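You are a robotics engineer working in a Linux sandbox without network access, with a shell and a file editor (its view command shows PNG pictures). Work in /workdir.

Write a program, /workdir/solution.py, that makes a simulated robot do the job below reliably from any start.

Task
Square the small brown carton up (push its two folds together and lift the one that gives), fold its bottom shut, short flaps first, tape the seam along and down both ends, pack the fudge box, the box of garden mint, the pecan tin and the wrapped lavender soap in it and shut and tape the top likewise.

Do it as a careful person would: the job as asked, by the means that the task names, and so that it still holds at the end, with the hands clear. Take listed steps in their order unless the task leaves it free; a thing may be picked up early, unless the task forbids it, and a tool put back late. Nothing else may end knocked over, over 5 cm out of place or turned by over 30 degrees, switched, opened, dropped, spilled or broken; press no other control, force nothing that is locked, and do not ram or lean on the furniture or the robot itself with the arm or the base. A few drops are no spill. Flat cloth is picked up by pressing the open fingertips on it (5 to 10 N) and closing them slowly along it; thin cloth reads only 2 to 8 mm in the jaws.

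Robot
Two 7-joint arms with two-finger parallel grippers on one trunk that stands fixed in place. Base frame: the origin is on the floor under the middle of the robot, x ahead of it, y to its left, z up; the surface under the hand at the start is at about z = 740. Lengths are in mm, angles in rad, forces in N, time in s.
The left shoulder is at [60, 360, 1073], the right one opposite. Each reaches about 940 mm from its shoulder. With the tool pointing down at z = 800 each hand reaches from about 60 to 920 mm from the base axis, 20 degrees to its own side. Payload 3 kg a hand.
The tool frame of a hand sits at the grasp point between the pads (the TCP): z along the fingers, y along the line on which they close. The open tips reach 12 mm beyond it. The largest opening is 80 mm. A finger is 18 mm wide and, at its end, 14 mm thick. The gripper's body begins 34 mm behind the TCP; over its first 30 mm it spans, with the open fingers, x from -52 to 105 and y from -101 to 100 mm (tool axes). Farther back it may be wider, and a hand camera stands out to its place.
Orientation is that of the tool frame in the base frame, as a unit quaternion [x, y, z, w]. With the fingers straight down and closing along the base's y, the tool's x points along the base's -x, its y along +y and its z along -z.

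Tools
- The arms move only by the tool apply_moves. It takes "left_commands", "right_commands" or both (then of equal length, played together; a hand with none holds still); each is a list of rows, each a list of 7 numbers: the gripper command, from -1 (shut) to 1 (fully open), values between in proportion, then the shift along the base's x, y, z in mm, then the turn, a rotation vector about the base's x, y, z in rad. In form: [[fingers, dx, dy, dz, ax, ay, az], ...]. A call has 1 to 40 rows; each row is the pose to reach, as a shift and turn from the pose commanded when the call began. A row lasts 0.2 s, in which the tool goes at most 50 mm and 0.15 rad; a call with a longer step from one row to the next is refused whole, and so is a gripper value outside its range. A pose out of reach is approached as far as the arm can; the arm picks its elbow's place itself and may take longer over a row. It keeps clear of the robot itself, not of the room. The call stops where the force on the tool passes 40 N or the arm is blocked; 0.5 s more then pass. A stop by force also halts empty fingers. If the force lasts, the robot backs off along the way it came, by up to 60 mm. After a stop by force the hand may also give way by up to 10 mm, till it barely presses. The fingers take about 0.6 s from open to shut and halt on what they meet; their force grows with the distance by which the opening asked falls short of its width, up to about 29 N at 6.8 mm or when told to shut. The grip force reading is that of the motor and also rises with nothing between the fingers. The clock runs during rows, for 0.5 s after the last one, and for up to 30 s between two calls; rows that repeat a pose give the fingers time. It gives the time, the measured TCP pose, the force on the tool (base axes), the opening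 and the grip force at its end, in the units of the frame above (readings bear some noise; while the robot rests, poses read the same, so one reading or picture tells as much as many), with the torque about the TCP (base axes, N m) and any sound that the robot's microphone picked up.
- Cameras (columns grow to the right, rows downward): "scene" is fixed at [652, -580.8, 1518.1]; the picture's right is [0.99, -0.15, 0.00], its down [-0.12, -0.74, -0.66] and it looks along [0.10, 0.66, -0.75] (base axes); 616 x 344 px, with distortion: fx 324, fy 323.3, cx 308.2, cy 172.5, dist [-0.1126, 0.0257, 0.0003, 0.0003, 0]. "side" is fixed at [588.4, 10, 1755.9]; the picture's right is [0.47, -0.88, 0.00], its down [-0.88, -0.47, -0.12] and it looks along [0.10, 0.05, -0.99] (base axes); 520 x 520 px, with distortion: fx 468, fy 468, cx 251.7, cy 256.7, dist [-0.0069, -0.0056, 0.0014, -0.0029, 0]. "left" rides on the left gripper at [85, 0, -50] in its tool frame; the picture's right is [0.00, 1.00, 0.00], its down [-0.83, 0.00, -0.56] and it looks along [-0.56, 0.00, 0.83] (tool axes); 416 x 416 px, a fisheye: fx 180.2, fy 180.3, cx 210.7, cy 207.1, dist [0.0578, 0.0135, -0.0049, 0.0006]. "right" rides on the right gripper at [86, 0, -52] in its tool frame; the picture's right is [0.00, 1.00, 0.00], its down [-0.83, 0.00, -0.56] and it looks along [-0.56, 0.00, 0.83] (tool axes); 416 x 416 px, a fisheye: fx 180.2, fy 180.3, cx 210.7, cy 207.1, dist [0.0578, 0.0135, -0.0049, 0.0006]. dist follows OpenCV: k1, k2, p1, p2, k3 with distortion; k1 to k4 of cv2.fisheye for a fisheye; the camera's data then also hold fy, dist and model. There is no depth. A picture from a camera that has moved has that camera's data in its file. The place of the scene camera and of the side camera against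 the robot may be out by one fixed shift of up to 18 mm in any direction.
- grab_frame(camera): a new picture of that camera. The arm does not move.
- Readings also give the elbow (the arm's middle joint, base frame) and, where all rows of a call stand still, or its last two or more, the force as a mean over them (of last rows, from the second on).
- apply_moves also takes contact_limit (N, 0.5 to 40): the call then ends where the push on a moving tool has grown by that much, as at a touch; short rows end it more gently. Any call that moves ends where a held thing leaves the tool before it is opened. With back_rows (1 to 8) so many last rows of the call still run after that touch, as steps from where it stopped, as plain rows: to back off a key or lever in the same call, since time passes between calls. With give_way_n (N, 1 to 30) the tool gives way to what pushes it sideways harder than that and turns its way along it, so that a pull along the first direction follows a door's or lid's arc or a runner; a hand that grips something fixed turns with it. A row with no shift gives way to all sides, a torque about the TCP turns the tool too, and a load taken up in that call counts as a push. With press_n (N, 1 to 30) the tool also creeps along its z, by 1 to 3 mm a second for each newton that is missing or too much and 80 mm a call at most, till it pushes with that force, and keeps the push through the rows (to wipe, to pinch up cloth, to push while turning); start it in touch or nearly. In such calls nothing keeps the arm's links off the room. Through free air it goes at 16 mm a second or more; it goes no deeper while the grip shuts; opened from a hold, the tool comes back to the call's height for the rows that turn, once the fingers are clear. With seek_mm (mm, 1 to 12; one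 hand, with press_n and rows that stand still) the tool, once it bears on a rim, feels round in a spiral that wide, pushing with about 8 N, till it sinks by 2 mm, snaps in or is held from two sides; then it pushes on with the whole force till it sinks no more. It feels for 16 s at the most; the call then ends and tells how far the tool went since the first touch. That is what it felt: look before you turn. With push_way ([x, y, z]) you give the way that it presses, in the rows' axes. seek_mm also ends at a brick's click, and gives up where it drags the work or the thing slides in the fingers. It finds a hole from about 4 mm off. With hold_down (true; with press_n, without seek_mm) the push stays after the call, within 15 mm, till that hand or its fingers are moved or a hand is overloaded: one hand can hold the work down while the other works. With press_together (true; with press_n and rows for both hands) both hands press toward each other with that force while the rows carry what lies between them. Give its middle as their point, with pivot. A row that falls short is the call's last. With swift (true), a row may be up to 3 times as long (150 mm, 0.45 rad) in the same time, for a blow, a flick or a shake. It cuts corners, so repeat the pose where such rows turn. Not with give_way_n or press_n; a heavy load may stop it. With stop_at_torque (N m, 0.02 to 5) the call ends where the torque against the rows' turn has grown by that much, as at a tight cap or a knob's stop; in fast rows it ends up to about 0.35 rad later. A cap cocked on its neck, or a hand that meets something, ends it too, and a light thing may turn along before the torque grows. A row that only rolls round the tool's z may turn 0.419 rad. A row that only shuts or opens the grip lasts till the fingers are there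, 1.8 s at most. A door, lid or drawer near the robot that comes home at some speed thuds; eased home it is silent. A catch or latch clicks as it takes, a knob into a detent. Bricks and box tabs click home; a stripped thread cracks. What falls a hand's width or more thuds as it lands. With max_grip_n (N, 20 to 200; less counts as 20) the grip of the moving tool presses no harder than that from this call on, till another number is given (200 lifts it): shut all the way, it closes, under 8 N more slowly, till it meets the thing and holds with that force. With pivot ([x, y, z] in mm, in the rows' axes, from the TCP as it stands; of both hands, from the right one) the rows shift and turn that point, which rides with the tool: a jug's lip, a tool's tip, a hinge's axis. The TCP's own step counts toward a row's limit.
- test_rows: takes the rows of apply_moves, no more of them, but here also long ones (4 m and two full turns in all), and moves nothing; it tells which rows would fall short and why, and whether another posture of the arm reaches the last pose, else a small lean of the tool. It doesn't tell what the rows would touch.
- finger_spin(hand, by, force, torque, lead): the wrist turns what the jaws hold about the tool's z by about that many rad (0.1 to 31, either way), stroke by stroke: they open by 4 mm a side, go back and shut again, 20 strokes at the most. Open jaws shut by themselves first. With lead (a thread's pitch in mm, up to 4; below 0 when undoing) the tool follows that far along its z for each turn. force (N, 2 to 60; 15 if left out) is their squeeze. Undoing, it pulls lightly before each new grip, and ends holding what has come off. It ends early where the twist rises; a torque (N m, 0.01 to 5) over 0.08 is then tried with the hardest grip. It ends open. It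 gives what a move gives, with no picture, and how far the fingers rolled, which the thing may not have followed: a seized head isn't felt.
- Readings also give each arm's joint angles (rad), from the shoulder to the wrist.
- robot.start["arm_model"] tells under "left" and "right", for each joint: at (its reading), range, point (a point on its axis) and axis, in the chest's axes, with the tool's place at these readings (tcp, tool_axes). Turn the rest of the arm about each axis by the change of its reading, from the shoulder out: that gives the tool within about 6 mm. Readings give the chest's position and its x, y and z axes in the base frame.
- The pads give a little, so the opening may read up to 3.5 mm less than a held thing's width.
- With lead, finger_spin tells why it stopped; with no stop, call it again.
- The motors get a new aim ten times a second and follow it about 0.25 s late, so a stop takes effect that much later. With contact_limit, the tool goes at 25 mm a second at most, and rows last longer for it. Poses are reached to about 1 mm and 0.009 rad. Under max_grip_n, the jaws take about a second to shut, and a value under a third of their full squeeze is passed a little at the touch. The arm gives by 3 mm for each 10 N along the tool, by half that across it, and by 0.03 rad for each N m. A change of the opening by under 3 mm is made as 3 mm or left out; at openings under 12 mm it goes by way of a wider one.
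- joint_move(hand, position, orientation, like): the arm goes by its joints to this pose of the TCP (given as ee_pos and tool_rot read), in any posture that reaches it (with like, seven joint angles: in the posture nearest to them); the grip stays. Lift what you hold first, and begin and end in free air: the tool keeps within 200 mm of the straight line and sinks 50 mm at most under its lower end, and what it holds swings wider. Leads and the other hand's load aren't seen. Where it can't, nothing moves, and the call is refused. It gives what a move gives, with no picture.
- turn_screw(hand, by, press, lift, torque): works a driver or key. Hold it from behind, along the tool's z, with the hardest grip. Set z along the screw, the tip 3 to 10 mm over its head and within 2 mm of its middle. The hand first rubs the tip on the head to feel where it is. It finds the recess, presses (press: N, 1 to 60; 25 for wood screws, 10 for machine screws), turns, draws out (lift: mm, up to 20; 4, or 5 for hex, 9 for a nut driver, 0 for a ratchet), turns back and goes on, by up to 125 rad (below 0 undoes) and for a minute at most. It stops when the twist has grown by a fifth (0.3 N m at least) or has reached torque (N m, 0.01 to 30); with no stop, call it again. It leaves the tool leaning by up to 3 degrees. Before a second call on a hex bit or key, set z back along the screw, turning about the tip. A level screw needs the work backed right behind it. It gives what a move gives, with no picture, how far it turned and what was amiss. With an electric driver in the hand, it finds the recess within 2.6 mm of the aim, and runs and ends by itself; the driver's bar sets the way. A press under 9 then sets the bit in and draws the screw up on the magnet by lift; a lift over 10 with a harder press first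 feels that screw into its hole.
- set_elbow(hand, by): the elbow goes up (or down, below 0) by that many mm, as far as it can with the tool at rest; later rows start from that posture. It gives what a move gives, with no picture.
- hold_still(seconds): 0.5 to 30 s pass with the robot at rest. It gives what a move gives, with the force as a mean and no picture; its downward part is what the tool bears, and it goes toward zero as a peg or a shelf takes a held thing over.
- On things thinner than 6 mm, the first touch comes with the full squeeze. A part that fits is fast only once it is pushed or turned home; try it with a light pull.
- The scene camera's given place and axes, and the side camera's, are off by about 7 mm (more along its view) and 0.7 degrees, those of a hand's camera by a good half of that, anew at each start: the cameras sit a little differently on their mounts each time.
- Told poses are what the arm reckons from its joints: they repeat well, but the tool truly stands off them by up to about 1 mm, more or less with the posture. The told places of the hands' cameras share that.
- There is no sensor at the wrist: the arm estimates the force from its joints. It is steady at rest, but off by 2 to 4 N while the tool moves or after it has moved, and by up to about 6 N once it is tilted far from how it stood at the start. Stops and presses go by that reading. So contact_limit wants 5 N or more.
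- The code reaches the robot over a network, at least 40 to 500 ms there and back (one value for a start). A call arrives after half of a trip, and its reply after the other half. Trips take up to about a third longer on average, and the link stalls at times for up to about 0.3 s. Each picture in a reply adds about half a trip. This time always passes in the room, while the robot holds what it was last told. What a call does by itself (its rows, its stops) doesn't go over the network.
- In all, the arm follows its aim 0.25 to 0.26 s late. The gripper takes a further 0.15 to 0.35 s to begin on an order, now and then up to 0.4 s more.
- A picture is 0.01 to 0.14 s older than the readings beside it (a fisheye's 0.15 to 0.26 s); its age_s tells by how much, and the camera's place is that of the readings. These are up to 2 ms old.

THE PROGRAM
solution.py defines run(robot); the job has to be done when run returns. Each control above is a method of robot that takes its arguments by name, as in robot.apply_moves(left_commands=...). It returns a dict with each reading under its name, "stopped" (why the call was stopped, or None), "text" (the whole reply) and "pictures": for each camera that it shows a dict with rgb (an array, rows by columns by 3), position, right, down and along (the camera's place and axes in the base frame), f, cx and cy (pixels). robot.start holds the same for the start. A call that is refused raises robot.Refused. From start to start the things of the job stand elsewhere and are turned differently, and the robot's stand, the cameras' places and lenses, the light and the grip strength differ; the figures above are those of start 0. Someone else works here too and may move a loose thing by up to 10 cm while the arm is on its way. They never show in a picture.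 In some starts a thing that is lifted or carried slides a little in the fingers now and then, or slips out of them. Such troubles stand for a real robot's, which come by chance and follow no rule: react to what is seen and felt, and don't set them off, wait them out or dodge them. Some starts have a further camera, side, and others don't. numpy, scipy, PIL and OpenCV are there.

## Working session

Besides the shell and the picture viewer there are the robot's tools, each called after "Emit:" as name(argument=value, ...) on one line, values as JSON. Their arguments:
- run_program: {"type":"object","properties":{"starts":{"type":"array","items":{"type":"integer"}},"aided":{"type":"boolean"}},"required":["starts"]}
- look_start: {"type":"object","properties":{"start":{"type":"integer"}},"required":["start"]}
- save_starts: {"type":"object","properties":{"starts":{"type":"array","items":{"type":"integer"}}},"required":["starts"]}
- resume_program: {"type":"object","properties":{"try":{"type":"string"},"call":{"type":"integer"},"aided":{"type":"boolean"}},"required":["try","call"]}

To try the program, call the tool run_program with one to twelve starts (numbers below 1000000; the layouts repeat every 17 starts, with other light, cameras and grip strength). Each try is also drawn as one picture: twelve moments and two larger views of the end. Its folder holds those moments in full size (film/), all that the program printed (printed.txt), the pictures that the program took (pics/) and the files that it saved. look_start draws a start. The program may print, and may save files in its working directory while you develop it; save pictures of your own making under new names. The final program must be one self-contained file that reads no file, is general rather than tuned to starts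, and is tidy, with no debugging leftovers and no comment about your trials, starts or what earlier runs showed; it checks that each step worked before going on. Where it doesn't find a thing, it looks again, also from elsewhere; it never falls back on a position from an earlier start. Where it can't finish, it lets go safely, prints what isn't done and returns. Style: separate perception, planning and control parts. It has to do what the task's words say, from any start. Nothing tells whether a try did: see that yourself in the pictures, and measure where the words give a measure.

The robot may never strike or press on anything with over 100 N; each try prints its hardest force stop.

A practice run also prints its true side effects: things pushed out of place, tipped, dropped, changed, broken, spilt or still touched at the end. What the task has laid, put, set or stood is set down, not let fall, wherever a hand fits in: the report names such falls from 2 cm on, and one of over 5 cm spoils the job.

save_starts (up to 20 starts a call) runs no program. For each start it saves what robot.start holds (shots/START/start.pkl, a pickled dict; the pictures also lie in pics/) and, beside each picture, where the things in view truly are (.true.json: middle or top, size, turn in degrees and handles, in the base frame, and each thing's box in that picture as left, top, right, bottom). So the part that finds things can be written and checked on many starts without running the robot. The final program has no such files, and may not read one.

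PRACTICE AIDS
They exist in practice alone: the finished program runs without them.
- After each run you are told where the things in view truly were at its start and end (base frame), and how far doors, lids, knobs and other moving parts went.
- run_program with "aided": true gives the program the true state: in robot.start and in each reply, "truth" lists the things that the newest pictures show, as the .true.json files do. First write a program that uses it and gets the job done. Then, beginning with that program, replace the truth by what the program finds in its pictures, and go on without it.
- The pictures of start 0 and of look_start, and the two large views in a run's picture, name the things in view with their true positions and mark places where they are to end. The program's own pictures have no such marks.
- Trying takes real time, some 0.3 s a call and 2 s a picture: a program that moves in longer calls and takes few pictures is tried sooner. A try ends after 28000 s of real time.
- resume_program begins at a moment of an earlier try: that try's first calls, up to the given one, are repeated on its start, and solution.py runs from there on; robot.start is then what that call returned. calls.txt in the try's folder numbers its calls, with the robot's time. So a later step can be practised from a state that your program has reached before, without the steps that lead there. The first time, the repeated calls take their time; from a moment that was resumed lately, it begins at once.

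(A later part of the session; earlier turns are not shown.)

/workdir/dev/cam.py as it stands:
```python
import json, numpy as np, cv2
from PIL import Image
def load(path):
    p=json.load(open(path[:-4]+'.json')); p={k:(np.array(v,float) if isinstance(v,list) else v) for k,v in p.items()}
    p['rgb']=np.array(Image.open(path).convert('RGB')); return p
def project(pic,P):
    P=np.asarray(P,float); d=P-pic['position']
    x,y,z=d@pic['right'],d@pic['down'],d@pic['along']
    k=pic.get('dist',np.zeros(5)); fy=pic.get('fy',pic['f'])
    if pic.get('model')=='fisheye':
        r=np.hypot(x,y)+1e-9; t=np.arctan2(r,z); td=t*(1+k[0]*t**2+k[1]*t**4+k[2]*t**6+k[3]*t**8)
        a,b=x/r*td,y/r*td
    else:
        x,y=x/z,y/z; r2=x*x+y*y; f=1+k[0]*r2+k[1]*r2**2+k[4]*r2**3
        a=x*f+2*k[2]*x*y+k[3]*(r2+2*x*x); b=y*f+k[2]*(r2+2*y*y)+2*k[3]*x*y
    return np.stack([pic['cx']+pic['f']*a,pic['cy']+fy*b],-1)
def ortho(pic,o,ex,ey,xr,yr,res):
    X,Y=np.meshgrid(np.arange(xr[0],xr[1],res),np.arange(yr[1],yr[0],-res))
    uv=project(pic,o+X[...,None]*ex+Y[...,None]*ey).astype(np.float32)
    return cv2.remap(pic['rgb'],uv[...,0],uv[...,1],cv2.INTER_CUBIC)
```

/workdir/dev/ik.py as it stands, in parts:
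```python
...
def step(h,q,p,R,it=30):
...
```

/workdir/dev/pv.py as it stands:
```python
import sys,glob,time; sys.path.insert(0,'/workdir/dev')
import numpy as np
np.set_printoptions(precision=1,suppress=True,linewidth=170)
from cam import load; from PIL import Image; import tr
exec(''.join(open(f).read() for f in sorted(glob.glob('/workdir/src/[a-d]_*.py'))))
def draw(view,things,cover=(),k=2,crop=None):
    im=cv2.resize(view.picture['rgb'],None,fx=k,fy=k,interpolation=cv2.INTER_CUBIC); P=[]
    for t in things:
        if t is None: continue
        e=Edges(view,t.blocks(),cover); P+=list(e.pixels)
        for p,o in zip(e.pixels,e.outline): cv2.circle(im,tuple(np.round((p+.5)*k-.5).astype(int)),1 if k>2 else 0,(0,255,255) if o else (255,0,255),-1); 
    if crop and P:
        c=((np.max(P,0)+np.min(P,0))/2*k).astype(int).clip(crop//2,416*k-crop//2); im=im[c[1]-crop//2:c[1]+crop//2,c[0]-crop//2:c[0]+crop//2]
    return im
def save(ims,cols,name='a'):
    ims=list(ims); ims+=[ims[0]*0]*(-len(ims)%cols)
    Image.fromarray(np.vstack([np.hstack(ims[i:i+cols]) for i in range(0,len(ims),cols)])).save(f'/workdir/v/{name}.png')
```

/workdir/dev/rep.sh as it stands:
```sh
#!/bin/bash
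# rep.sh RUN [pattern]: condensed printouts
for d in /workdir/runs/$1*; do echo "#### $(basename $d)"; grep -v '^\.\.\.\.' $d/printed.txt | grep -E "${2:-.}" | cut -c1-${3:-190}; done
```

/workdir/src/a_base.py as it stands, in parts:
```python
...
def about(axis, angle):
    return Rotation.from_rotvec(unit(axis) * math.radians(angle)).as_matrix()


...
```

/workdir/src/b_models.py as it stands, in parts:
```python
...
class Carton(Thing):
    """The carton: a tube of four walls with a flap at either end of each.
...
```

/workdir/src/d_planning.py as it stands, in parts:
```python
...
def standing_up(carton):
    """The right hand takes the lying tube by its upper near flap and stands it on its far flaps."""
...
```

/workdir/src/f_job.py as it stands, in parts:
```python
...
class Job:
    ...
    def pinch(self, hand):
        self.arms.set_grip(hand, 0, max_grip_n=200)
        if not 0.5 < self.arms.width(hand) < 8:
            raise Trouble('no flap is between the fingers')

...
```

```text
start 14: the program ran to its end; ended at 197 s after 102 calls; force stops 1, the hardest at 43 N; side effects: none; picture: runs/078_start14/film.png
truly, at the start (base frame, mm): small brown carton middle [649.0, -68.0, 742.0], turned -99.0 degrees; fudge box middle [535.0, 125.0, 760.0], turned 6.0 degrees; small brown carton inside top [604.0, -61.0, 818.0], turned -99.0 degrees; box of garden mint middle [524.0, 225.0, 764.0], turned 6.0 degrees; pecan tin middle [632.0, 136.0, 763.0], turned 6.0 degrees; wrapped lavender soap middle [621.0, 230.0, 757.0], turned 6.0 degrees; lid middle [650.0, 560.0, 1010.0], turned 90.0 degrees; small brown carton back wall middle [626.0, -216.0, 751.0], turned to 178.0 degrees (shut 90.0, open 0.0); water bottle middle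 [650.0, 560.0, 906.0], turned 90.0 degrees; small brown carton back bottom flap middle [538.0, -203.0, 751.0], turned to 0.0 degrees (shut 90.0, open 0.0); small brown carton back top flap middle [713.0, -230.0, 751.0], turned to 0.0 degrees (shut 90.0, open 0.0); wooden gift tray middle [575.0, 180.0, 745.0], turned 6.0 degrees; small brown carton front bottom flap middle [561.0, -55.0, 742.0], turned to 0.0 degrees (shut 90.0, open 0.0); small brown carton left wall middle [653.0, -39.0, 748.0], turned to 2.0 degrees (shut 90.0, open 0.0); small brown carton front top flap middle [736.0, -82.0, 742.0], turned to 0.0 degrees (shut 90.0, open 0.0); small brown carton left bottom flap middle [569.0, -25.0, 748.0], turned to 0.0 degrees (shut 90.0, open 0.0)
truly, at the end (base frame, mm): small brown carton middle [650.0, -280.0, 742.0], turned -91.0 degrees; fudge box middle [535.0, 125.0, 760.0], turned 6.0 degrees; small brown carton inside top [605.0, -279.0, 818.0], turned -91.0 degrees; box of garden mint middle [524.0, 225.0, 764.0], turned 6.0 degrees; pecan tin middle [632.0, 136.0, 763.0], turned 6.0 degrees; wrapped lavender soap middle [621.0, 230.0, 757.0], turned 6.0 degrees; small brown carton back bottom flap middle [561.0, -305.0, 893.0], turned to 0.0 degrees (shut 90.0, open 0.0); small brown carton back wall middle [650.0, -306.0, 893.0], turned to 100.1 degrees (shut 90.0, open 0.0); small brown carton back top flap middle [738.0, -308.0, 893.0], turned to 0.0 degrees (shut 90.0, open 0.0); small brown carton left bottom flap middle [567.0, -185.0, 818.0], turned to 0.0 degrees (shut 90.0, open 0.0); small brown carton right bottom flap middle [563.0, -398.0, 817.0], turned to -0.0 degrees (shut 90.0, open 0.0); small brown carton right wall middle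 [648.0, -400.0, 817.0], turned to 79.9 degrees (shut 90.0, open 0.0); small brown carton left wall middle [652.0, -186.0, 818.0], turned to 79.9 degrees (shut 90.0, open 0.0); small brown carton right top flap middle [733.0, -402.0, 817.0], turned to -0.0 degrees (shut 90.0, open 0.0); small brown carton left top flap middle [737.0, -188.0, 818.0], turned to 0.0 degrees (shut 90.0, open 0.0); blue tape gun middle [687.0, -500.0, 769.0], turned -14.0 degrees
truly, parts that move: small brown carton back wall turns from 90 (shut) to 0 (open) degrees: 178 at the start, 45 to 178 on the way, 100.1 at the end; small brown carton back bottom flap turns from 90 (shut) to 0 (open) degrees: 0 at the start, 0 to 0 on the way, 0 at the end; small brown carton back top flap turns from 90 (shut) to 0 (open) degrees: 0 at the start, 0 to 0 on the way, 0 at the end; small brown carton front bottom flap turns from 90 (shut) to 0 (open) degrees: 0 at the start, 0 to 0 on the way, 0 at the end; small brown carton left wall turns from 90 (shut) to 0 (open) degrees: 2 at the start, 2 to 135 on the way, 79.9 at the end; small brown carton front top flap turns from 90 (shut) to 0 (open) degrees: 0 at the start, 0 to 0 on the way, 0 at the end; small brown carton left bottom flap turns from 90 (shut) to 0 (open) degrees: 0 at the start, 0 to 0 on the way, 0 at the end; small brown carton left top flap turns from 90 (shut) to 0 (open) degrees: 0 at the start, 0 to 0 on the way, 0 at the end
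................................................................................................................................................................................................................................................................................................................................................................................................................................................................................................................................................................................................................................................................................................................................................................................................................................................................................................................................................................................................................................................................................................................................................................................................................................................................................................................................................................................................................................................................................................................................................................................................................................................................................................................................................................................................................................................................................................................................................................................................................................................................................................................................................................................................................................................................................................................................................................................................................................................................................................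...................................................................................................

start 15: the program ran to its end; ended at 754 s after 332 calls; force stops 0; side effects: none; picture: runs/078_start15/film.png
truly, at the start (base frame, mm): small brown carton middle [586.0, -53.0, 742.0], turned -67.0 degrees; fudge box middle [616.0, 178.0, 760.0], turned 23.0 degrees; small brown carton inside top [545.0, -70.0, 818.0], turned -67.0 degrees; box of garden mint middle [577.0, 270.0, 764.0], turned 23.0 degrees; pecan tin middle [705.0, 216.0, 763.0], turned 23.0 degrees; wrapped lavender soap middle [668.0, 304.0, 757.0], turned 23.0 degrees; wooden gift tray middle [638.0, 242.0, 745.0], turned 23.0 degrees; small brown carton back bottom flap middle [563.0, -226.0, 751.0], turned to 0.0 degrees (shut 90.0, open 0.0); small brown carton back wall middle [645.0, -191.0, 751.0], turned to 178.0 degrees (shut 90.0, open 0.0); small brown carton front bottom flap middle [504.0, -88.0, 742.0], turned to 0.0 degrees (shut 90.0, open 0.0); small brown carton back top flap middle [727.0, -156.0, 751.0], turned to 0.0 degrees (shut 90.0, open 0.0); small brown carton left bottom flap middle [496.0, -58.0, 748.0], turned to 0.0 degrees (shut 90.0, open 0.0); small brown carton left wall middle [574.0, -25.0, 748.0], turned to 2.0 degrees (shut 90.0, open 0.0); small brown carton left top flap middle [652.0, 8.0, 748.0], turned to 0.0 degrees (shut 90.0, open 0.0); blue tape gun middle [688.0, -417.0, 769.0], turned -1.0 degrees; small brown carton front top flap middle [668.0, -18.0, 742.0], turned to 0.0 degrees (shut 90.0, open 0.0)
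truly, at the end (base frame, mm): small brown carton middle [622.0, -181.0, 792.0], turned 167.0 degrees; fudge box middle [629.0, -135.0, 759.0], turned 77.0 degrees; small brown carton inside top [639.0, -107.0, 748.0], turned 167.0 degrees; box of garden mint middle [645.0, -64.0, 767.0], turned -13.0 degrees; pecan tin middle [645.0, -63.0, 806.0], turned 113.0 degrees; wrapped lavender soap middle [628.0, -136.0, 788.0], turned -13.0 degrees; small brown carton front top flap middle [630.0, -144.0, 843.0], turned to 90.3 degrees (shut 90.0, open 0.0); small brown carton back top flap middle [641.0, -68.0, 843.0], turned to 90.3 degrees (shut 90.0, open 0.0); small brown carton right top flap middle [569.0, -89.0, 839.0], turned to 90.2 degrees (shut 90.0, open 0.0); small brown carton left top flap middle [702.0, -123.0, 839.0], turned to 90.0 degrees (shut 90.0, open 0.0); small brown carton back wall middle [650.0, -30.0, 792.0], turned to 92.5 degrees (shut 90.0, open 0.0); small brown carton right wall middle [532.0, -82.0, 792.0], turned to 87.5 degrees (shut 90.0, open 0.0); small brown carton left wall middle [740.0, -130.0, 792.0], turned to 87.5 degrees (shut 90.0, open 0.0); small brown carton front bottom flap middle [630.0, -144.0, 742.0], turned to 90.0 degrees (shut 90.0, open 0.0); small brown carton back bottom flap middle [641.0, -68.0, 742.0], turned to 90.0 degrees (shut 90.0, open 0.0); small brown carton left bottom flap middle [702.0, -123.0, 745.0], turned to 89.7 degrees (shut 90.0, open 0.0)
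truly, parts that move: small brown carton back bottom flap turns from 90 (shut) to 0 (open) degrees: 0 at the start, -1.3 to 90.3 on the way, 90 at the end; small brown carton back wall turns from 90 (shut) to 0 (open) degrees: 178 at the start, 45 to 178 on the way, 92.5 at the end; small brown carton front bottom flap turns from 90 (shut) to 0 (open) degrees: 0 at the start, -1.4 to 90.3 on the way, 90 at the end; small brown carton back top flap turns from 90 (shut) to 0 (open) degrees: 0 at the start, -122.3 to 90.3 on the way, 90.3 at the end; small brown carton left bottom flap turns from 90 (shut) to 0 (open) degrees: 0 at the start, 0 to 149.2 on the way, 89.7 at the end; small brown carton left wall turns from 90 (shut) to 0 (open) degrees: 2 at the start, 2 to 135 on the way, 87.5 at the end; small brown carton left top flap turns from 90 (shut) to 0 (open) degrees: 0 at the start, -2 to 148.9 on the way, 90 at the end; small brown carton front top flap turns from 90 (shut) to 0 (open) degrees: 0 at the start, -123.6 to 90.3 on the way, 90.3 at the end
........................................................................................................................................................................................................................................................................................................................................................................................................................................................................................................................................................................................................................................................................................................................................................................................................................................................................................................................................................................................................................................................................................................................................................................................................................................................................................................................................................................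...........................................................................................................................................................................................................................................................................................................................................................................................................................................................................................................................................................................................................................................................................................................................................................................................................................................................................................................................................................................................................................................................................................................................................................................................................................
```

```bash
cd /workdir; dev/rep.sh 078 'FAIL|anew|TAPE|== end|SLID|Trace|Error' 150
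```

```text
#### 078_start0
    #92 tape gun in hand [-32.4  19.7  -2.3] w23.0 SLID
    #96 tape gun in hand [-32.8  16.8  -2.3] w22.1 SLID
  TAPE #118 [1.0, 1.0, 1.0] laps(696,-110,-12) c88 F[92, 89, 90, 90] a0.79
    #304 tape gun in hand [-31.1  20.   -2.1] w23.0 SLID
    #307 tape gun in hand [-32.5  17.4  -1.5] w22.1 SLID
  TAPE #326 [1.0, 1.0, 1.0] ight(686,-110,-18) c93 F[89, 86, 89, 90] a0.72
== end #331 t724
#### 078_start10
  TAPE #116 [1.0, 1.0, 1.0] laps(628,-137,-16) c87 F[92, 31, 90, 90] a0.64
Starting the step anew: stopped in row 2 (left hand): the force on the tool passed its limit at 111 N (the readings are from after the stop); the comm
Starting the step anew: stopped in row 2 (left hand): the force on the tool passed its limit at 60 N (the readings are from after the stop); the comma
Starting the step anew: stopped in row 2 (left hand): the force on the tool passed its limit at 47 N (the readings are from after the stop); the comma
Starting the step anew: stopped in row 1 (left hand): the force on the tool changed by as much as was asked; the commanded pose now lies on the row's 
FAILED it does not get into the carton
#### 078_start11
Starting the step anew: stopped in row 7 (left hand): the force on the tool passed its limit at 40 N (the readings are from after the stop); the comma
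Starting the step anew: a hand could not reach its place.
Starting the step anew: a hand could not reach its place.
Starting the step anew: a hand could not reach its place.
FAILED the carton does not come out as it should
#### 078_start12
Starting the step anew: a hand could not reach its place.
Starting the step anew: a hand could not reach its place.
Starting the step anew: a hand could not reach its place.
FAILED the carton does not come out as it should
#### 078_start13
Starting the step anew: stopped in row 7 (left hand): the force on the tool passed its limit at 42 N (the readings are from after the stop); the comma
Starting the step anew: stopped in row 7 (left hand): the force on the tool passed its limit at 50 N (the readings are from after the stop); the comma
Starting the step anew: stopped in row 7 (left hand): the force on the tool passed its limit at 56 N (the readings are from after the stop); the comma
Starting the step anew: stopped in row 7 (left hand): the force on the tool passed its limit at 55 N (the readings are from after the stop); the comma
Starting the step anew: stopped in row 7 (left hand): the force on the tool passed its limit at 52 N (the readings are from after the stop); the comma
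Starting the step anew: stopped in row 7 (left hand): the force on the tool passed its limit at 58 N (the readings are from after the stop); the comma
Starting the step anew: stopped in row 7 (left hand): the force on the tool passed its limit at 45 N (the readings are from after the stop); the comma
FAILED the carton does not come out as it should
#### 078_start14
Starting the step anew: stopped in row 10 (right hand): the force on the tool passed its limit at 43 N (the readings are from after the stop); the com
Starting the step anew: a hand could not reach its place.
Starting the step anew: a hand could not reach its place.
Starting the step anew: a hand could not reach its place.
FAILED the carton does not come out as it should
#### 078_start15
    #93 tape gun in hand [-30.   19.   -3.5] w22.7 SLID
    #99 tape gun in hand [-30.7  16.4  -3.6] w22.1 SLID
  TAPE #116 [1.0, 1.0, 1.0] laps(622,-107,-19) c87 F[93, 92, 89, 89] a0.63
    #299 tape gun in hand [-32.2  17.4  -3.4] w22.0 SLID
    #318 tape gun in hand [-30.7  16.5  -1.2] w22.0 SLID
  TAPE #328 [1.0, 0.88, 1.0] ight(636,-106,-13) c93 F[90, 88, 90, 90] a0.60
== end #332 t754
#### 078_start3
  TAPE #113 [1.0, 1.0, 1.0] laps(631,-107,-20) c87 F[93, 30, 90, 90] a0.58
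  TAPE #317 [1.0, 1.0, 1.0] ight(631,-108,-21) c92 F[90, 36, 90, 90] a0.54
== end #321 t743
#### 078_start4
  TAPE #113 [1.0, 1.0, 1.0] laps(621,-134,-19) c87 F[92, 93, 89, 89] a0.74
  TAPE #319 [1.0, 1.0, 1.0] ight(622,-134,-20) c92 F[90, 89, 90, 90] a0.72
== end #323 t727
#### 078_start6
    #89 tape gun in hand [-29.2  19.8  -2.1] w23.0 SLID
    #95 tape gun in hand [-31.2  16.6  -1.3] w22.0 SLID
  TAPE #112 [1.0, 1.0, 1.0] laps(622,-105,-20) c88 F[94, 5, 90, 90] a0.67
    #301 tape gun in hand [-30.8  16.4  -1.3] w22.0 SLID
  TAPE #318 [1.0, 1.0, 1.0] ight(622,-108,-19) c93 F[90, 89, 90, 90] a0.73
== end #322 t725
#### 078_start7
Starting the step anew: stopped in row 26 (right hand): the held thing left the tool; the commanded pose is now the measured one.
  TAPE #144 [1.0, 1.0, 1.0] laps(634,-125,-13) c87 F[93, 92, 90, 90] a0.75
    #195 udge box in hand [-29.7  -0.   14.6] w48.1 SLID
  TAPE #353 [1.0, 1.0, 1.0] ight(622,-122,-20) c92 F[91, 90, 90, 90] a0.77
== end #357 t956
#### 078_start9
  TAPE #113 [1.0, 1.0, 1.0] laps(629,-107,-21) c87 F[94, 29, 90, 90] a0.60
  TAPE #321 [1.0, 1.0, 1.0] ight(631,-107,-21) c92 F[90, 37, 90, 90] a0.53
== end #325 t746
```

```bash
cd /workdir; for s in 11 12 13 14; do dev/rep.sh 078_start$s 'look|edge|#.*(stopped|reach)|jm' 210 | head -12; done
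```

```text
#### 078_start11
  edge 508.0 ying(732,-239,-70) c2 F[0, 0, 0, 0] [-1.7 -0.3  3.7 -0.6 -0.  -0.2] [-1.1 -3.9 -3.7 -0.2  0.1 -0. ]
  look #19 t37 ying(652,-173,-84) c2 F[0, 0, 0, 0] a0.91 | true ying(652,-173,-84) c2 F[0, 0, 0, 0] 0.7s
    #20 jm right 0.2 -> 0.2
    #22 push_folds:1399 F[ 2  2 -2][-2  1  2] w0.3,0.0 stopped in row 7 (left hand): the force on the tool passed its limit at 40 N (the readings
  look #28 t61 ying(652,-173,-84) c2 F[0, -1, -1, 0] a0.92 | true ying(652,-173,-84) c2 F[0, 0, 0, 0] 0.6s
    #29 jm left 0.0 -> 0.4
    #30 jm right -0.1 -> -0.1
  look #47 t122 ying(658,-246,-84) c83 F[1, 0, 0, 0] a0.77 | true ying(659,-248,-84) c82 F[0, 0, 0, 0] 0.9s
    #48 jm right 0.1 -> -0.9
    #49 tip_up:1449 F[0 1 0][-2 -2  5] w79.9,50.0  right hand out of reach, approached as far as the arm can: row 11 (row 11: joint 5 at its end (1 is at the sho
  look #55 t139 ying(659,-247,-84) c82 F[0, 2, -2, -22] a0.74 | true ying(659,-247,-84) c82 F[0, 0, 0, 0] 1.3s
#### 078_start12
  edge 604.0 ying(753,-190,-74) c2 F[0, 0, 0, 0] [ 2.5 -2.1  3.2 -0.4  0.6 -0.5] [-0.2  1.   7.8 -0.3  0.3 -0.3]
  look #19 t32 ying(702,-154,-90) c2 F[0, 0, 0, 0] a0.84 | true ying(702,-153,-90) c2 F[0, 0, 0, 0] 2.0s
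    #20 jm right 0.2 -> -0.3
  look #37 t88 ying(702,-230,-90) c82 F[1, 1, -1, 0] a0.84 | true ying(703,-230,-90) c82 F[0, 0, 0, 0] 0.7s
    #38 jm right -0.2 -> -0.6
    #39 tip_up:1449 F[-2  1  0][ 4  0 -2] w80.1,49.9  right hand out of reach, approached as far as the arm can: row 11 (row 11: joint 2, 5 at its end (1 is at the 
  look #45 t102 ying(703,-229,-90) c82 F[1, 1, -2, -11] a0.84 | true ying(703,-230,-90) c82 F[0, 0, 0, 0] 1.6s
    #46 jm right -1.6 -> -0.6
    #47 tip_up:1449 F[-2 -1  1][ 3  0 -3] w80.1,49.9  right hand out of reach, approached as far as the arm can: row 11 (row 11: joint 2, 5 at its end (1 is at the 
  look #53 t119 ying(703,-229,-90) c82 F[1, 1, -3, -13] a0.85 | true ying(703,-230,-90) c82 F[0, 0, 0, 0] 2.3s
    #54 jm right -1.6 -> -0.6
#### 078_start13
  edge 508.0 ying(705,-192,-118) c2 F[0, 0, 0, 0] [-4.8  3.4 -0.6  0.1  0.1  0.1] [-0.7 -3.1  2.7  0.2  0.5 -0. ]
  look #19 t32 ying(651,-151,-90) c3 F[0, 0, 0, 0] a0.94 | true ying(650,-151,-90) c2 F[0, 0, 0, 0] 4.7s
    #20 jm right 0.3 -> 0.3
    #22 push_folds:1399 F[1 0 0][ 0 -5  0] w4.3,0.0 stopped in row 7 (left hand): the force on the tool passed its limit at 42 N (the readings
  look #28 t54 ying(650,-151,-90) c2 F[0, -1, 0, 0] a0.95 | true ying(650,-151,-90) c2 F[0, 0, 0, 0] 2.8s
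    #29 jm right -0.0 -> -0.0
    #31 push_folds:1399 F[1 0 0][ 0 -2  0] w0.0,0.0 stopped in row 7 (left hand): the force on the tool passed its limit at 50 N (the readings
  look #37 t76 ying(650,-151,-90) c2 F[1, -1, 0, 0] a0.94 | true ying(650,-151,-90) c2 F[0, 0, 0, 0] 0.6s
    #38 jm left 0.1 -> 0.5
    #40 push_folds:1399 F[-1  0  0][ 0 -3  0] w0.0,0.0 stopped in row 7 (left hand): the force on the tool passed its limit at 56 N (the readings
  look #46 t98 ying(650,-151,-90) c2 F[1, -1, 0, 0] a0.93 | true ying(650,-151,-90) c2 F[0, 0, 0, 0] 0.7s
#### 078_start14
  edge 456.0 ying(638,-143,-99) c2 F[0, 0, 0, 0] [ 2.2  1.9 -7.2  0.3 -0.4  0.3] [ 2.8  1.  -2.4  0.2  0.1 -0.3]
  look #43 t58 ying(649,-138,-90) c1 F[0, 0, 0, 0] a0.80 | true ying(649,-140,-91) c2 F[0, 0, 0, 0] 1.8s
    #44 jm left 0.1 -> 0.4
    #53 open_tube:1425 F[0 1 1][ 0 -2  0] w0.0,80.0 stopped in row 10 (right hand): the force on the tool passed its limit at 43 N (the readin
  look #60 t103 ying(650,-228,-91) c36 F[0, 0, 0, 0] a0.86 | true ying(650,-229,-91) c37 F[0, 0, 0, 0] 5.1s
    #61 jm right -0.2 -> -0.8
  look #75 t147 ying(651,-293,-91) c80 F[-1, 0, -1, 0] a0.83 | true ying(650,-293,-91) c80 F[0, 0, 0, 0] 0.5s
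    #76 tip_up:1449 F[-1  0  1][-3 -1  0] w79.8,49.8  right hand out of reach, approached as far as the arm can: row 11 (row 11: joint 5 at its end (1 is at the sho
  look #82 t160 ying(651,-293,-91) c79 F[-1, -1, -2, -27] a0.80 | true ying(650,-293,-91) c80 F[0, 0, 0, -27] 1.6s
    #83 jm right -1.4 -> -1.0
    #84 tip_up:1449 F[-1 -1  0][-4 -1  1] w79.8,49.8  right hand out of reach, approached as far as the arm can: row 11 (row 11: joint 5 at its end (1 is at the sho
```

```bash
cd /workdir; dev/rep.sh 078_start10 . 200 | sed -n '/== 7/,$p' | head -40; dev/rep.sh 078_start7 . 160 | sed -n '/== 4/,/== 5/p' | grep -v heard | head -20
```

```text
== 7 packing the fudge box #155 t395
  udge box #161 (691,174,-65) a1.00 err [ 1.9 -1.7  0.2] ('', [744.0, 776.0], 0)
    #164 udge box in hand [-27.9  -0.2  12.7] w48.4 
  look #174 t430 ight(627,-93,-113) c93 F[-1, 0, -68, -69] a0.82 | true ight(625,-92,-112) c92 F[0, 0, -70, -70] 1.5s
  udge box #177 (598,-81,-24) a0.51 err [-0.  -1.4 -0.5] ('', [744.0, 776.0], 0)
== 8 packing the box of garden mint #177 t436
    #182 view_from:1259 F[-2  0  0][ 1  1 -1] w80.1,79.8 stopped in row 2 (left hand): the force on the tool passed its limit at 111 N (the reading
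Starting the step anew: stopped in row 2 (left hand): the force on the tool passed its limit at 111 N (the readings are from after the stop); the commanded pose is now the measured one.
  look #188 t452 ight(628,-93,-113) c93 F[-2, 1, -69, -69] a0.80 | true ight(626,-92,-112) c92 F[0, 1, -70, -70] 1.8s
  den mint #191 None err None ([599.0, 133.0, 764.0], [744.0, 784.0], 0)
  den mint #193 None err None ([599.0, 133.0, 764.0], [744.0, 784.0], 0)
    #198 view_from:1259 F[1 2 0][2 0 1] w80.1,79.8 stopped in row 2 (left hand): the force on the tool passed its limit at 60 N (the readings
Starting the step anew: stopped in row 2 (left hand): the force on the tool passed its limit at 60 N (the readings are from after the stop); the commanded pose is now the measured one.
  look #204 t476 ight(629,-93,-113) c93 F[-2, 2, -69, -69] a0.81 | true ight(628,-92,-112) c92 F[0, 2, -70, -70] 1.0s
  den mint #207 None err None ([599.0, 133.0, 764.0], [744.0, 784.0], 0)
  den mint #209 None err None ([599.0, 133.0, 764.0], [744.0, 784.0], 0)
    #214 view_from:1259 F[-1  1 29][ 0  0 -1] w80.1,79.8 
  den mint #215 (598,132,-65) a1.00 err [-0.6 -1.2  0.2] ('', [744.0, 784.0], 0)
    #216 pick_up:1706 F[0 1 0][ 1 -1  0] w80.1,79.8 stopped in row 2 (left hand): the force on the tool passed its limit at 47 N (the readings
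Starting the step anew: stopped in row 2 (left hand): the force on the tool passed its limit at 47 N (the readings are from after the stop); the commanded pose is now the measured one.
  look #222 t502 ight(632,-94,-112) c93 F[-1, 1, -68, -68] a0.80 | true ight(631,-93,-112) c92 F[0, 1, -70, -70] 1.6s
  den mint #225 None err None ([599.0, 133.0, 764.0], [744.0, 784.0], 0)
  den mint #227 None err None ([599.0, 133.0, 764.0], [744.0, 784.0], 0)
  den mint #233 (599,133,-65) a1.00 err [-0.3 -0.2  0.5] ('', [744.0, 784.0], 0)
    #235 pick_up:1707 F[1 2 0][0 0 0] w80.1,79.8 stopped in row 1 (left hand): the force on the tool changed by as much as was asked; the c
Starting the step anew: stopped in row 1 (left hand): the force on the tool changed by as much as was asked; the commanded pose now lies on the row's line, as far along as the tool got.
  look #241 t531 ight(638,-98,-115) c93 F[-2, 2, -68, -68] a0.77 | true ight(637,-97,-115) c92 F[0, 2, -70, -70] 1.2s
  den mint #244 None err None ([599.0, 133.0, 764.0], [744.0, 784.0], 0)
  den mint #246 None err None ([599.0, 133.0, 764.0], [744.0, 784.0], 0)
FAILED it does not get into the carton
== 4 taping the bottom #72 t204
  gun #77 (643,-496,7) a0.67 err [ 3.3 -1.7  0.3] ('', [740.0, 798.0], 0)
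  gun #84 (643,-496,7) a0.64 err [ 3.3 -1.6  0.4] ('', [740.0, 798.0], 0)
    #87 tape gun in hand [-30.8  17.2  -2.2] w22.0 
    #108 put_gun_back:1628 F[-2  0 -1][0 0 1] w39.4,0.0 stopped in row 26 (right hand): the held thing left the tool; the commanded pose is now th
Starting the step anew: stopped in row 26 (right hand): the held thing left the tool; the commanded pose is now the measured one.
  gun #116 (679,-434,-90) a0.66 err [-0.2 -1.7 -0. ] ('', [740.0, 798.0], 0)
  gun #122 (679,-434,-90) a0.62 err [ 0.4 -1.6 -0. ] ('', [740.0, 798.0], 0)
  gun #129 (679,-434,-90) a0.61 err [ 0.2 -1.5 -0.1] ('', [740.0, 798.0], 0)
    #133 tape gun in hand [-31.2  17.4  -1.9] w22.0 
  gun #141 (645,-497,8) a0.64 err [ 3.4 -1.2  0.6] ('', [740.0, 798.0], 0)
  TAPE #144 [1.0, 1.0, 1.0] laps(634,-125,-13) c87 F[93, 92, 90, 90] a0.75
  look #147 t414 laps(635,-125,-13) c87 F[93, 92, 89, 89] a0.79 | true laps(633,-124,-13) c88 F[90, 91, 90, 90] 0.4s
    #148 jm left 1.6 -> 0.6
    #149 jm right 1.9 -> -0.7
== 5 turning the carton over #149 t424
```

```bash
cd /workdir; cat dev/ik.py; cat dev/reach.py; python - <<'E'
import pickle
s=pickle.load(open('shots/0/start.pkl','rb'))
for j in s['arm_model']['right']['joints'] if 'joints' in s['arm_model']['right'] else s['arm_model']['right'].items(): print(j)
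E
dev/rep.sh 078_start11 'tip_up' 400 | head -3; dev/rep.sh 078 '^  look.*ying.* c[78]' 60
```

```text
import pickle, numpy as np, math, sys
sys.path.insert(0,'/workdir/dev')
from lib0 import *
from scipy.optimize import least_squares
S=pickle.load(open('/workdir/shots/8/start.pkl','rb')); M=S['arm_model']; CH=np.array([0,0,1073.])
def rod(a,t):
    K=np.array([[0,-a[2],a[1]],[a[2],0,-a[0]],[-a[1],a[0],0]]); return np.eye(3)+math.sin(t)*K+(1-math.cos(t))*K@K
def fk(h,q):
    m=M[h]; R=np.eye(3); t=np.zeros(3); P=[];A=[]
    for i in range(7):
        a=unit(m['axis'][i]); p=np.array(m['point'][i]); P.append(R@p+t+CH); A.append(R@a)
        r=rod(a,q[i]-m['at'][i]); t=t+R@(p-r@p); R=R@r
    return R@np.array(m['tcp'])+t+CH,R@np.array(m['tool_axes']).T,np.array(P),np.array(A)
def step(h,q,p,R,it=30):
    rg=np.array(M[h]['range']); q=np.array(q,float); mid=rg.mean(1); half=(rg[:,1]-rg[:,0])/2
    for _ in range(it):
        a,B,P,A=fk(h,q); e=np.r_[(p-a)/300,Rot.from_matrix(R@B.T).as_rotvec()]
        J=np.vstack([np.cross(A,a-P).T/300,A.T]); z=(q-mid)/half
        w=np.clip(1-np.abs(z)**8,0.02,1); Jw=J*w
        Ji=(w[:,None]*Jw.T)@np.linalg.inv(Jw@Jw.T+1e-4*np.eye(6))
        dq=Ji@e+(np.eye(7)-Ji@J)@(-0.08*z**3*half)
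        q=np.clip(q+dq*min(1,0.2/(np.abs(dq).max()+1e-9)),rg[:,0],rg[:,1])
    a,B,P,A=fk(h,q)
    return q,np.linalg.norm(p-a),np.degrees(np.linalg.norm(Rot.from_matrix(R@B.T).as_rotvec())),P
def follow(h,poses,q=None,quiet=False,n=12):
    q=M[h]['at'] if q is None else q; out=[]
    for p,R in [x[:2] for x in poses]:
        p0,R0=fk(h,q)[:2]; rv=Rot.from_matrix(R@R0.T).as_rotvec()
        for k in range(1,n+1): q,e,ea,P=step(h,q,p0+(p-p0)*k/n,Rot.from_rotvec(rv*k/n).as_matrix()@R0,5 if k<n else 30)
        rg=np.array(M[h]['range']); mg=np.minimum(q-rg[:,0],rg[:,1]-q)
        out.append((e,ea,mg.min(),int(mg.argmin())+1))
        if not quiet: print(h,np.round(p),'err %.0f %.0f'%(e,ea),'q',np.round(q,2).tolist(),'margin %.2f j%d'%(mg.min(),mg.argmin()+1),'elbow',np.round(P[3]),'wrist',np.round(P[5]))
    return q,out
from pv import *
GUN={1:(762,-558,11),5:(694,-333,6),8:(665,-482,-3),16:(664,-464,-4),4:(664,-506,1),0:(790,-440,5),12:(790,-480,12),11:(770,-440,20)}
R={s:f'runs/064_start{s}' for s in range(9)}; R[16]='runs/066_start33'; R[10]='runs/066_start27'
def m(h,ps): return min(spare_reach(h,p) for p in ps)
def m2(prs): return '%d/%d'%(m('left',[p[0] for p in prs]),m('right',[p[1] for p in prs]))
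for s,r in R.items():
    pics=[load(f'{r}/pics/{f}.png') for f in ('002_left','003_right')]; views=[View(p,Camera(p)) for p in pics]
    c=find_flat_carton(views); tb=Table(views,c); g=squaring_place(tb,c); w=sliding_way(tb,c,g); gun=find_gun(views[1:],(700,-420),(200,200))
    o='%d %s drag %s'%(s,np.round(place_of(g)).astype(int),m2(dragging(c,w[np.abs(w[:,2]-w[0,2])<=60]))); q=Squaring(g)
    o+=' sq '+m2([q.both(a,5) for a in range(2,81,6)]+[(q.pushing(88,0),q.clawing(25))])
    t=replace(g.moved(*g.point(70,0,0)[:2],g.heading),corner=85); p,way=standing_up(t); st=replace(t,stance=ON_FLAPS,corner=90); a=working_place(tb,st,-90,160)
    o+=' tip %d'%m('right',way+carrying(way[-1],st,a))+' short '+m2([on_short_flaps(a,x,15*(x==0)) for x in range(0,158,10)])
    b=working_place(tb,st,ALONG,215); u=replace(b,stance=UPRIGHT)
    o+=' long '+m2([on_long_flaps(k,x,20*(x==0)) for x in range(0,91,10) for k in (b,u)])+' hold %d'%m('left',[f(k) for f in (holding_shut,steadying) for k in (b,u)])
    gw=gun_raising(gun); o+=' gun %d,%d,pull%d'%(m('right',gw[:4]),m('right',gw[4:]),gw[0].p[0]-gw[-1].p[0])+' tape %d'%m('right',[taping(k,*x) for k in (b,u) for x in ((135,40,108),(128,-58,108),(98,6,55))])
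    o+=' spread '+m2([inside_long_flaps(u,x) for x in range(0,-126,-25)]); k=working_place(tb,u,ACROSS,160,-90)
    pp=pinching(u,FAR_END,0,-u.v); o+=' carry %d'%m('right',[pp]+carrying(pp,u,k))+' raise %d'%m('left',[pinching(u,LEFT_SIDE,x,-u.u).shifted(-u.u*55) for x in (-55,0,28)])
    o+=' put %s'%[int(m('left',[p.release(k),p.release(k).at_height(985)])) for p in PACKINGS]
    o+=' get %s'%[int(m('left',p.grips(find_item(p.kind,views[:1],(680,220),(220,220)))[:1])) for p in PACKINGS]+' short '+m2([on_short_flaps(k,x) for x in range(0,158,10)])
    print(o)
('at', [0.1672, 0.10105, 0.07662, 2.11115, -0.00942, 0.92991, 0.24923])
('range', [[-2.86234, 2.86234], [-1.72788, 1.72788], [-2.86234, 2.86234], [0.10472, 3.03687], [-2.86234, 2.86234], [-0.57596, 3.12414], [-3.64774, 2.07694]])
('point', [[60.0, -360.0, 0.0], [60.0, -360.0, 0.0], [91.4, -354.7, 314.4], [171.1, -334.8, 306.1], [517.3, -247.5, 142.6], [517.3, -247.5, 142.6], [602.6, -225.8, 35.6]])
('axis', [[0.0, 0.0, 1.0], [-0.1665, 0.986, 0.0], [0.0994, 0.0168, 0.9949], [-0.241, 0.9705, 0.0077], [0.7767, 0.1977, -0.598], [-0.2466, 0.9691, 0.0001], [-0.0001, 0.0001, -1.0]])
('slides', [False, False, False, False, False, False, False])
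('tcp', [602.6, -225.8, -64.4])
('tool_axes', [[-1.0, 0.0001, 0.0001], [0.0001, 1.0, 0.0001], [-0.0001, 0.0001, -1.0]])
#### 078_start11
    #49 tip_up:1449 F[0 1 0][-2 -2  5] w79.9,50.0  right hand out of reach, approached as far as the arm can: row 11 (row 11: joint 5 at its end (1 is at the sho
    #57 tip_up:1449 F[ 0  0 -1][-2 -2  4] w79.9,50.0  right hand out of reach, approached as far as the arm can: row 11 (row 11: joint 5 at its end (1 is at the sho
#### 078_start0
  look #37 t80 ying(654,-210,-90) c80 F[0, 0, -1, 0] a0.75 |
#### 078_start10
  look #37 t92 ying(649,-230,-90) c80 F[0, 0, 0, 0] a0.86 | 
#### 078_start11
  look #47 t122 ying(658,-246,-84) c83 F[1, 0, 0, 0] a0.77 |
  look #55 t139 ying(659,-247,-84) c82 F[0, 2, -2, -22] a0.7
  look #63 t157 ying(659,-247,-84) c82 F[0, 2, -2, -21] a0.7
  look #71 t175 ying(659,-246,-84) c82 F[2, 2, -2, -18] a0.7
#### 078_start12
  look #37 t88 ying(702,-230,-90) c82 F[1, 1, -1, 0] a0.84 |
  look #45 t102 ying(703,-229,-90) c82 F[1, 1, -2, -11] a0.8
  look #53 t119 ying(703,-229,-90) c82 F[1, 1, -3, -13] a0.8
  look #61 t137 ying(703,-229,-90) c82 F[1, 2, -3, -21] a0.8
#### 078_start13
#### 078_start14
  look #75 t147 ying(651,-293,-91) c80 F[-1, 0, -1, 0] a0.83
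  look #82 t160 ying(651,-293,-91) c79 F[-1, -1, -2, -27] a0
  look #90 t176 ying(650,-293,-91) c80 F[-1, -2, -1, -30] a0
  look #98 t190 ying(651,-293,-91) c80 F[-1, -1, -1, -29] a0
#### 078_start15
  look #37 t84 ying(651,-209,-89) c80 F[1, -1, 0, 0] a0.71 |
#### 078_start3
  look #37 t84 ying(652,-186,-88) c80 F[1, -1, 0, 0] a0.78 |
#### 078_start4
  look #37 t82 ying(652,-217,-90) c80 F[1, 0, 0, 0] a0.78 | 
#### 078_start6
  look #37 t82 ying(648,-207,-89) c79 F[1, -1, -1, 0] a0.91 
#### 078_start7
  look #37 t97 ying(652,-209,-88) c81 F[1, -1, -1, 0] a0.88 
#### 078_start9
  look #37 t84 ying(650,-207,-89) c79 F[0, 0, 0, 0] a0.78 | 
```

```bash
cd /workdir/dev; cat pv.py | head -20; cat > e16.py <<'E'
import ik, numpy as np
from pv import *
from scipy.optimize import least_squares
rg=np.array(ik.M['right']['range'])
def sols(h,p,R,n=60,seed=0):
    rs=np.random.RandomState(seed); out=[]; rg=np.array(ik.M[h]['range'])
    for _ in range(n):
        q,e,ea,P=ik.step(h,rg[:,0]+rs.rand(7)*(rg[:,1]-rg[:,0]),p,R,60)
        if e<1 and ea<1: out.append((np.minimum(q-rg[:,0],rg[:,1]-q).min(),q,P[3]))
    out.sort(key=lambda t:-t[0]); keep=[]
    for o in out:
        if all(np.abs(o[1]-k[1]).max()>0.8 for k in keep): keep.append(o)
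    return keep
if __name__=='__main__':
  for x,y in ((650,-150),(650,-290),(702,-230)):
    c=Carton(x,y,-90,corner=82); pinch,way=standing_up(c)
    for name,R in (('camR',pinch.R),('camR yaw+30',about(Z,30)@pinch.R),('camR yaw-30',about(Z,-30)@pinch.R),('camL',pinch.R@about(Z,180)),('camL+30',about(Z,30)@pinch.R@about(Z,180))):
        print(x,y,name,*['| %.2f %s e%s'%(m,np.round(q,1).tolist(),np.round(e).astype(int).tolist()) for m,q,e in sols('right',pinch.p-R[:,2]*50,R,30)[:2]])
E
python e16.py
```

```text
import sys,glob,time; sys.path.insert(0,'/workdir/dev')
import numpy as np
np.set_printoptions(precision=1,suppress=True,linewidth=170)
from cam import load; from PIL import Image; import tr
exec(''.join(open(f).read() for f in sorted(glob.glob('/workdir/src/[a-d]_*.py'))))
def draw(view,things,cover=(),k=2,crop=None):
    im=cv2.resize(view.picture['rgb'],None,fx=k,fy=k,interpolation=cv2.INTER_CUBIC); P=[]
    for t in things:
        if t is None: continue
        e=Edges(view,t.blocks(),cover); P+=list(e.pixels)
        for p,o in zip(e.pixels,e.outline): cv2.circle(im,tuple(np.round((p+.5)*k-.5).astype(int)),1 if k>2 else 0,(0,255,255) if o else (255,0,255),-1); 
    if crop and P:
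        c=((np.max(P,0)+np.min(P,0))/2*k).astype(int).clip(crop//2,416*k-crop//2); im=im[c[1]-crop//2:c[1]+crop//2,c[0]-crop//2:c[0]+crop//2]
    return im
def save(ims,cols,name='a'):
    ims=list(ims); ims+=[ims[0]*0]*(-len(ims)%cols)
    Image.fromarray(np.vstack([np.hstack(ims[i:i+cols]) for i in range(0,len(ims),cols)])).save(f'/workdir/v/{name}.png')
650 -150 camR | 0.33 [-1.4, -0.5, 2.2, 2.7, -2.3, 1.2, 1.7] e[95, -149, 1320] | 0.33 [1.0, 0.3, -0.3, 2.7, -2.4, 1.4, 1.5] e[173, -230, 1350]
650 -150 camR yaw+30 | 0.36 [1.8, -1.3, -2.0, 2.7, 2.5, 0.9, 0.6] e[192, -654, 1127] | 0.14 [2.2, 1.6, -1.0, 2.7, -2.5, 1.1, -3.3] e[-60, -60, 1024]
650 -150 camR yaw-30 | 0.63 [1.7, 0.7, -0.8, 2.4, -1.5, 1.1, 1.3] e[84, -116, 1289] | 0.62 [0.6, 0.5, 0.2, 2.4, -1.8, 1.6, 1.3] e[217, -218, 1322]
650 -150 camL | 0.43 [-1.0, -1.1, 2.0, 2.6, -2.2, 0.7, -1.1] e[-24, -71, 1199] | 0.38 [1.8, 0.6, -1.0, 2.7, -2.2, 1.1, -1.3] e[72, -130, 1304]
650 -150 camL+30 | 0.33 [-1.3, 1.0, 1.1, 2.7, 2.5, 1.0, -2.3] e[218, -615, 1202] | 0.27 [2.1, 1.5, -1.1, 2.7, -2.6, 1.2, -0.3] e[-39, -49, 1067]
650 -290 camR | 0.20 [1.4, -1.4, -2.1, 2.8, 2.5, 1.2, 0.3] e[87, -685, 1067] | 0.20 [-1.7, 1.4, 1.0, 2.8, 2.5, 1.2, 0.3] e[90, -685, 1072]
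650 -290 camR yaw+30 | 0.25 [-0.9, 0.3, 0.6, 2.8, 2.3, 1.4, 1.5] e[198, -463, 1351] | 0.12 [1.7, 1.6, -0.9, 2.8, -2.5, 1.7, -3.3] e[72, -39, 1012]
650 -290 camR yaw-30 | 0.42 [-1.1, -1.2, 1.9, 2.6, -1.6, 0.5, 1.7] e[8, -54, 1176] | 0.38 [1.3, 0.4, -0.6, 2.7, -1.9, 1.3, 1.5] e[161, -199, 1338]
650 -290 camL | 0.25 [-1.2, -1.2, 2.0, 2.8, -2.4, 0.9, -0.7] e[16, -48, 1158] | 0.23 [1.9, 1.1, -1.1, 2.8, -2.4, 1.0, -0.8] e[40, -58, 1196]
650 -290 camL+30 | 0.31 [-1.6, 0.8, 1.1, 2.7, 2.1, 1.0, -1.9] e[136, -604, 1277] | 0.24 [-0.7, 0.3, 0.4, 2.8, 2.3, 1.4, -1.6] e[204, -442, 1354]
702 -230 camR | 0.26 [-1.8, -0.5, 2.3, 2.7, -2.6, 1.3, 1.8] e[161, -177, 1324] | 0.23 [1.2, 0.4, -0.7, 2.7, -2.6, 1.3, 1.7] e[182, -213, 1338]
702 -230 camR yaw+30 | 0.49 [1.7, -1.2, -1.9, 2.5, 2.3, 0.7, 0.8] e[162, -661, 1147] | 0.11 [1.8, 1.6, -1.0, 2.7, -2.6, 1.5, -3.3] e[57, -38, 1016]
702 -230 camR yaw-30 | 0.61 [1.6, 0.7, -0.9, 2.4, -1.7, 1.0, 1.4] e[127, -123, 1287] | 0.57 [0.5, 0.4, 0.2, 2.5, -2.0, 1.5, 1.3] e[237, -257, 1328]
702 -230 camL | 0.44 [-1.3, -1.1, 2.0, 2.6, -2.4, 0.8, -0.8] e[43, -50, 1173] | 0.41 [1.8, 0.9, -1.1, 2.6, -2.5, 1.0, -1.0] e[81, -77, 1235]
702 -230 camL+30 | 0.44 [-1.3, 0.8, 1.1, 2.6, 2.3, 1.0, -2.0] e[201, -591, 1256] | 0.14 [1.8, 1.6, -1.1, 2.7, -2.6, 1.5, -0.2] e[63, -37, 1027]
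```

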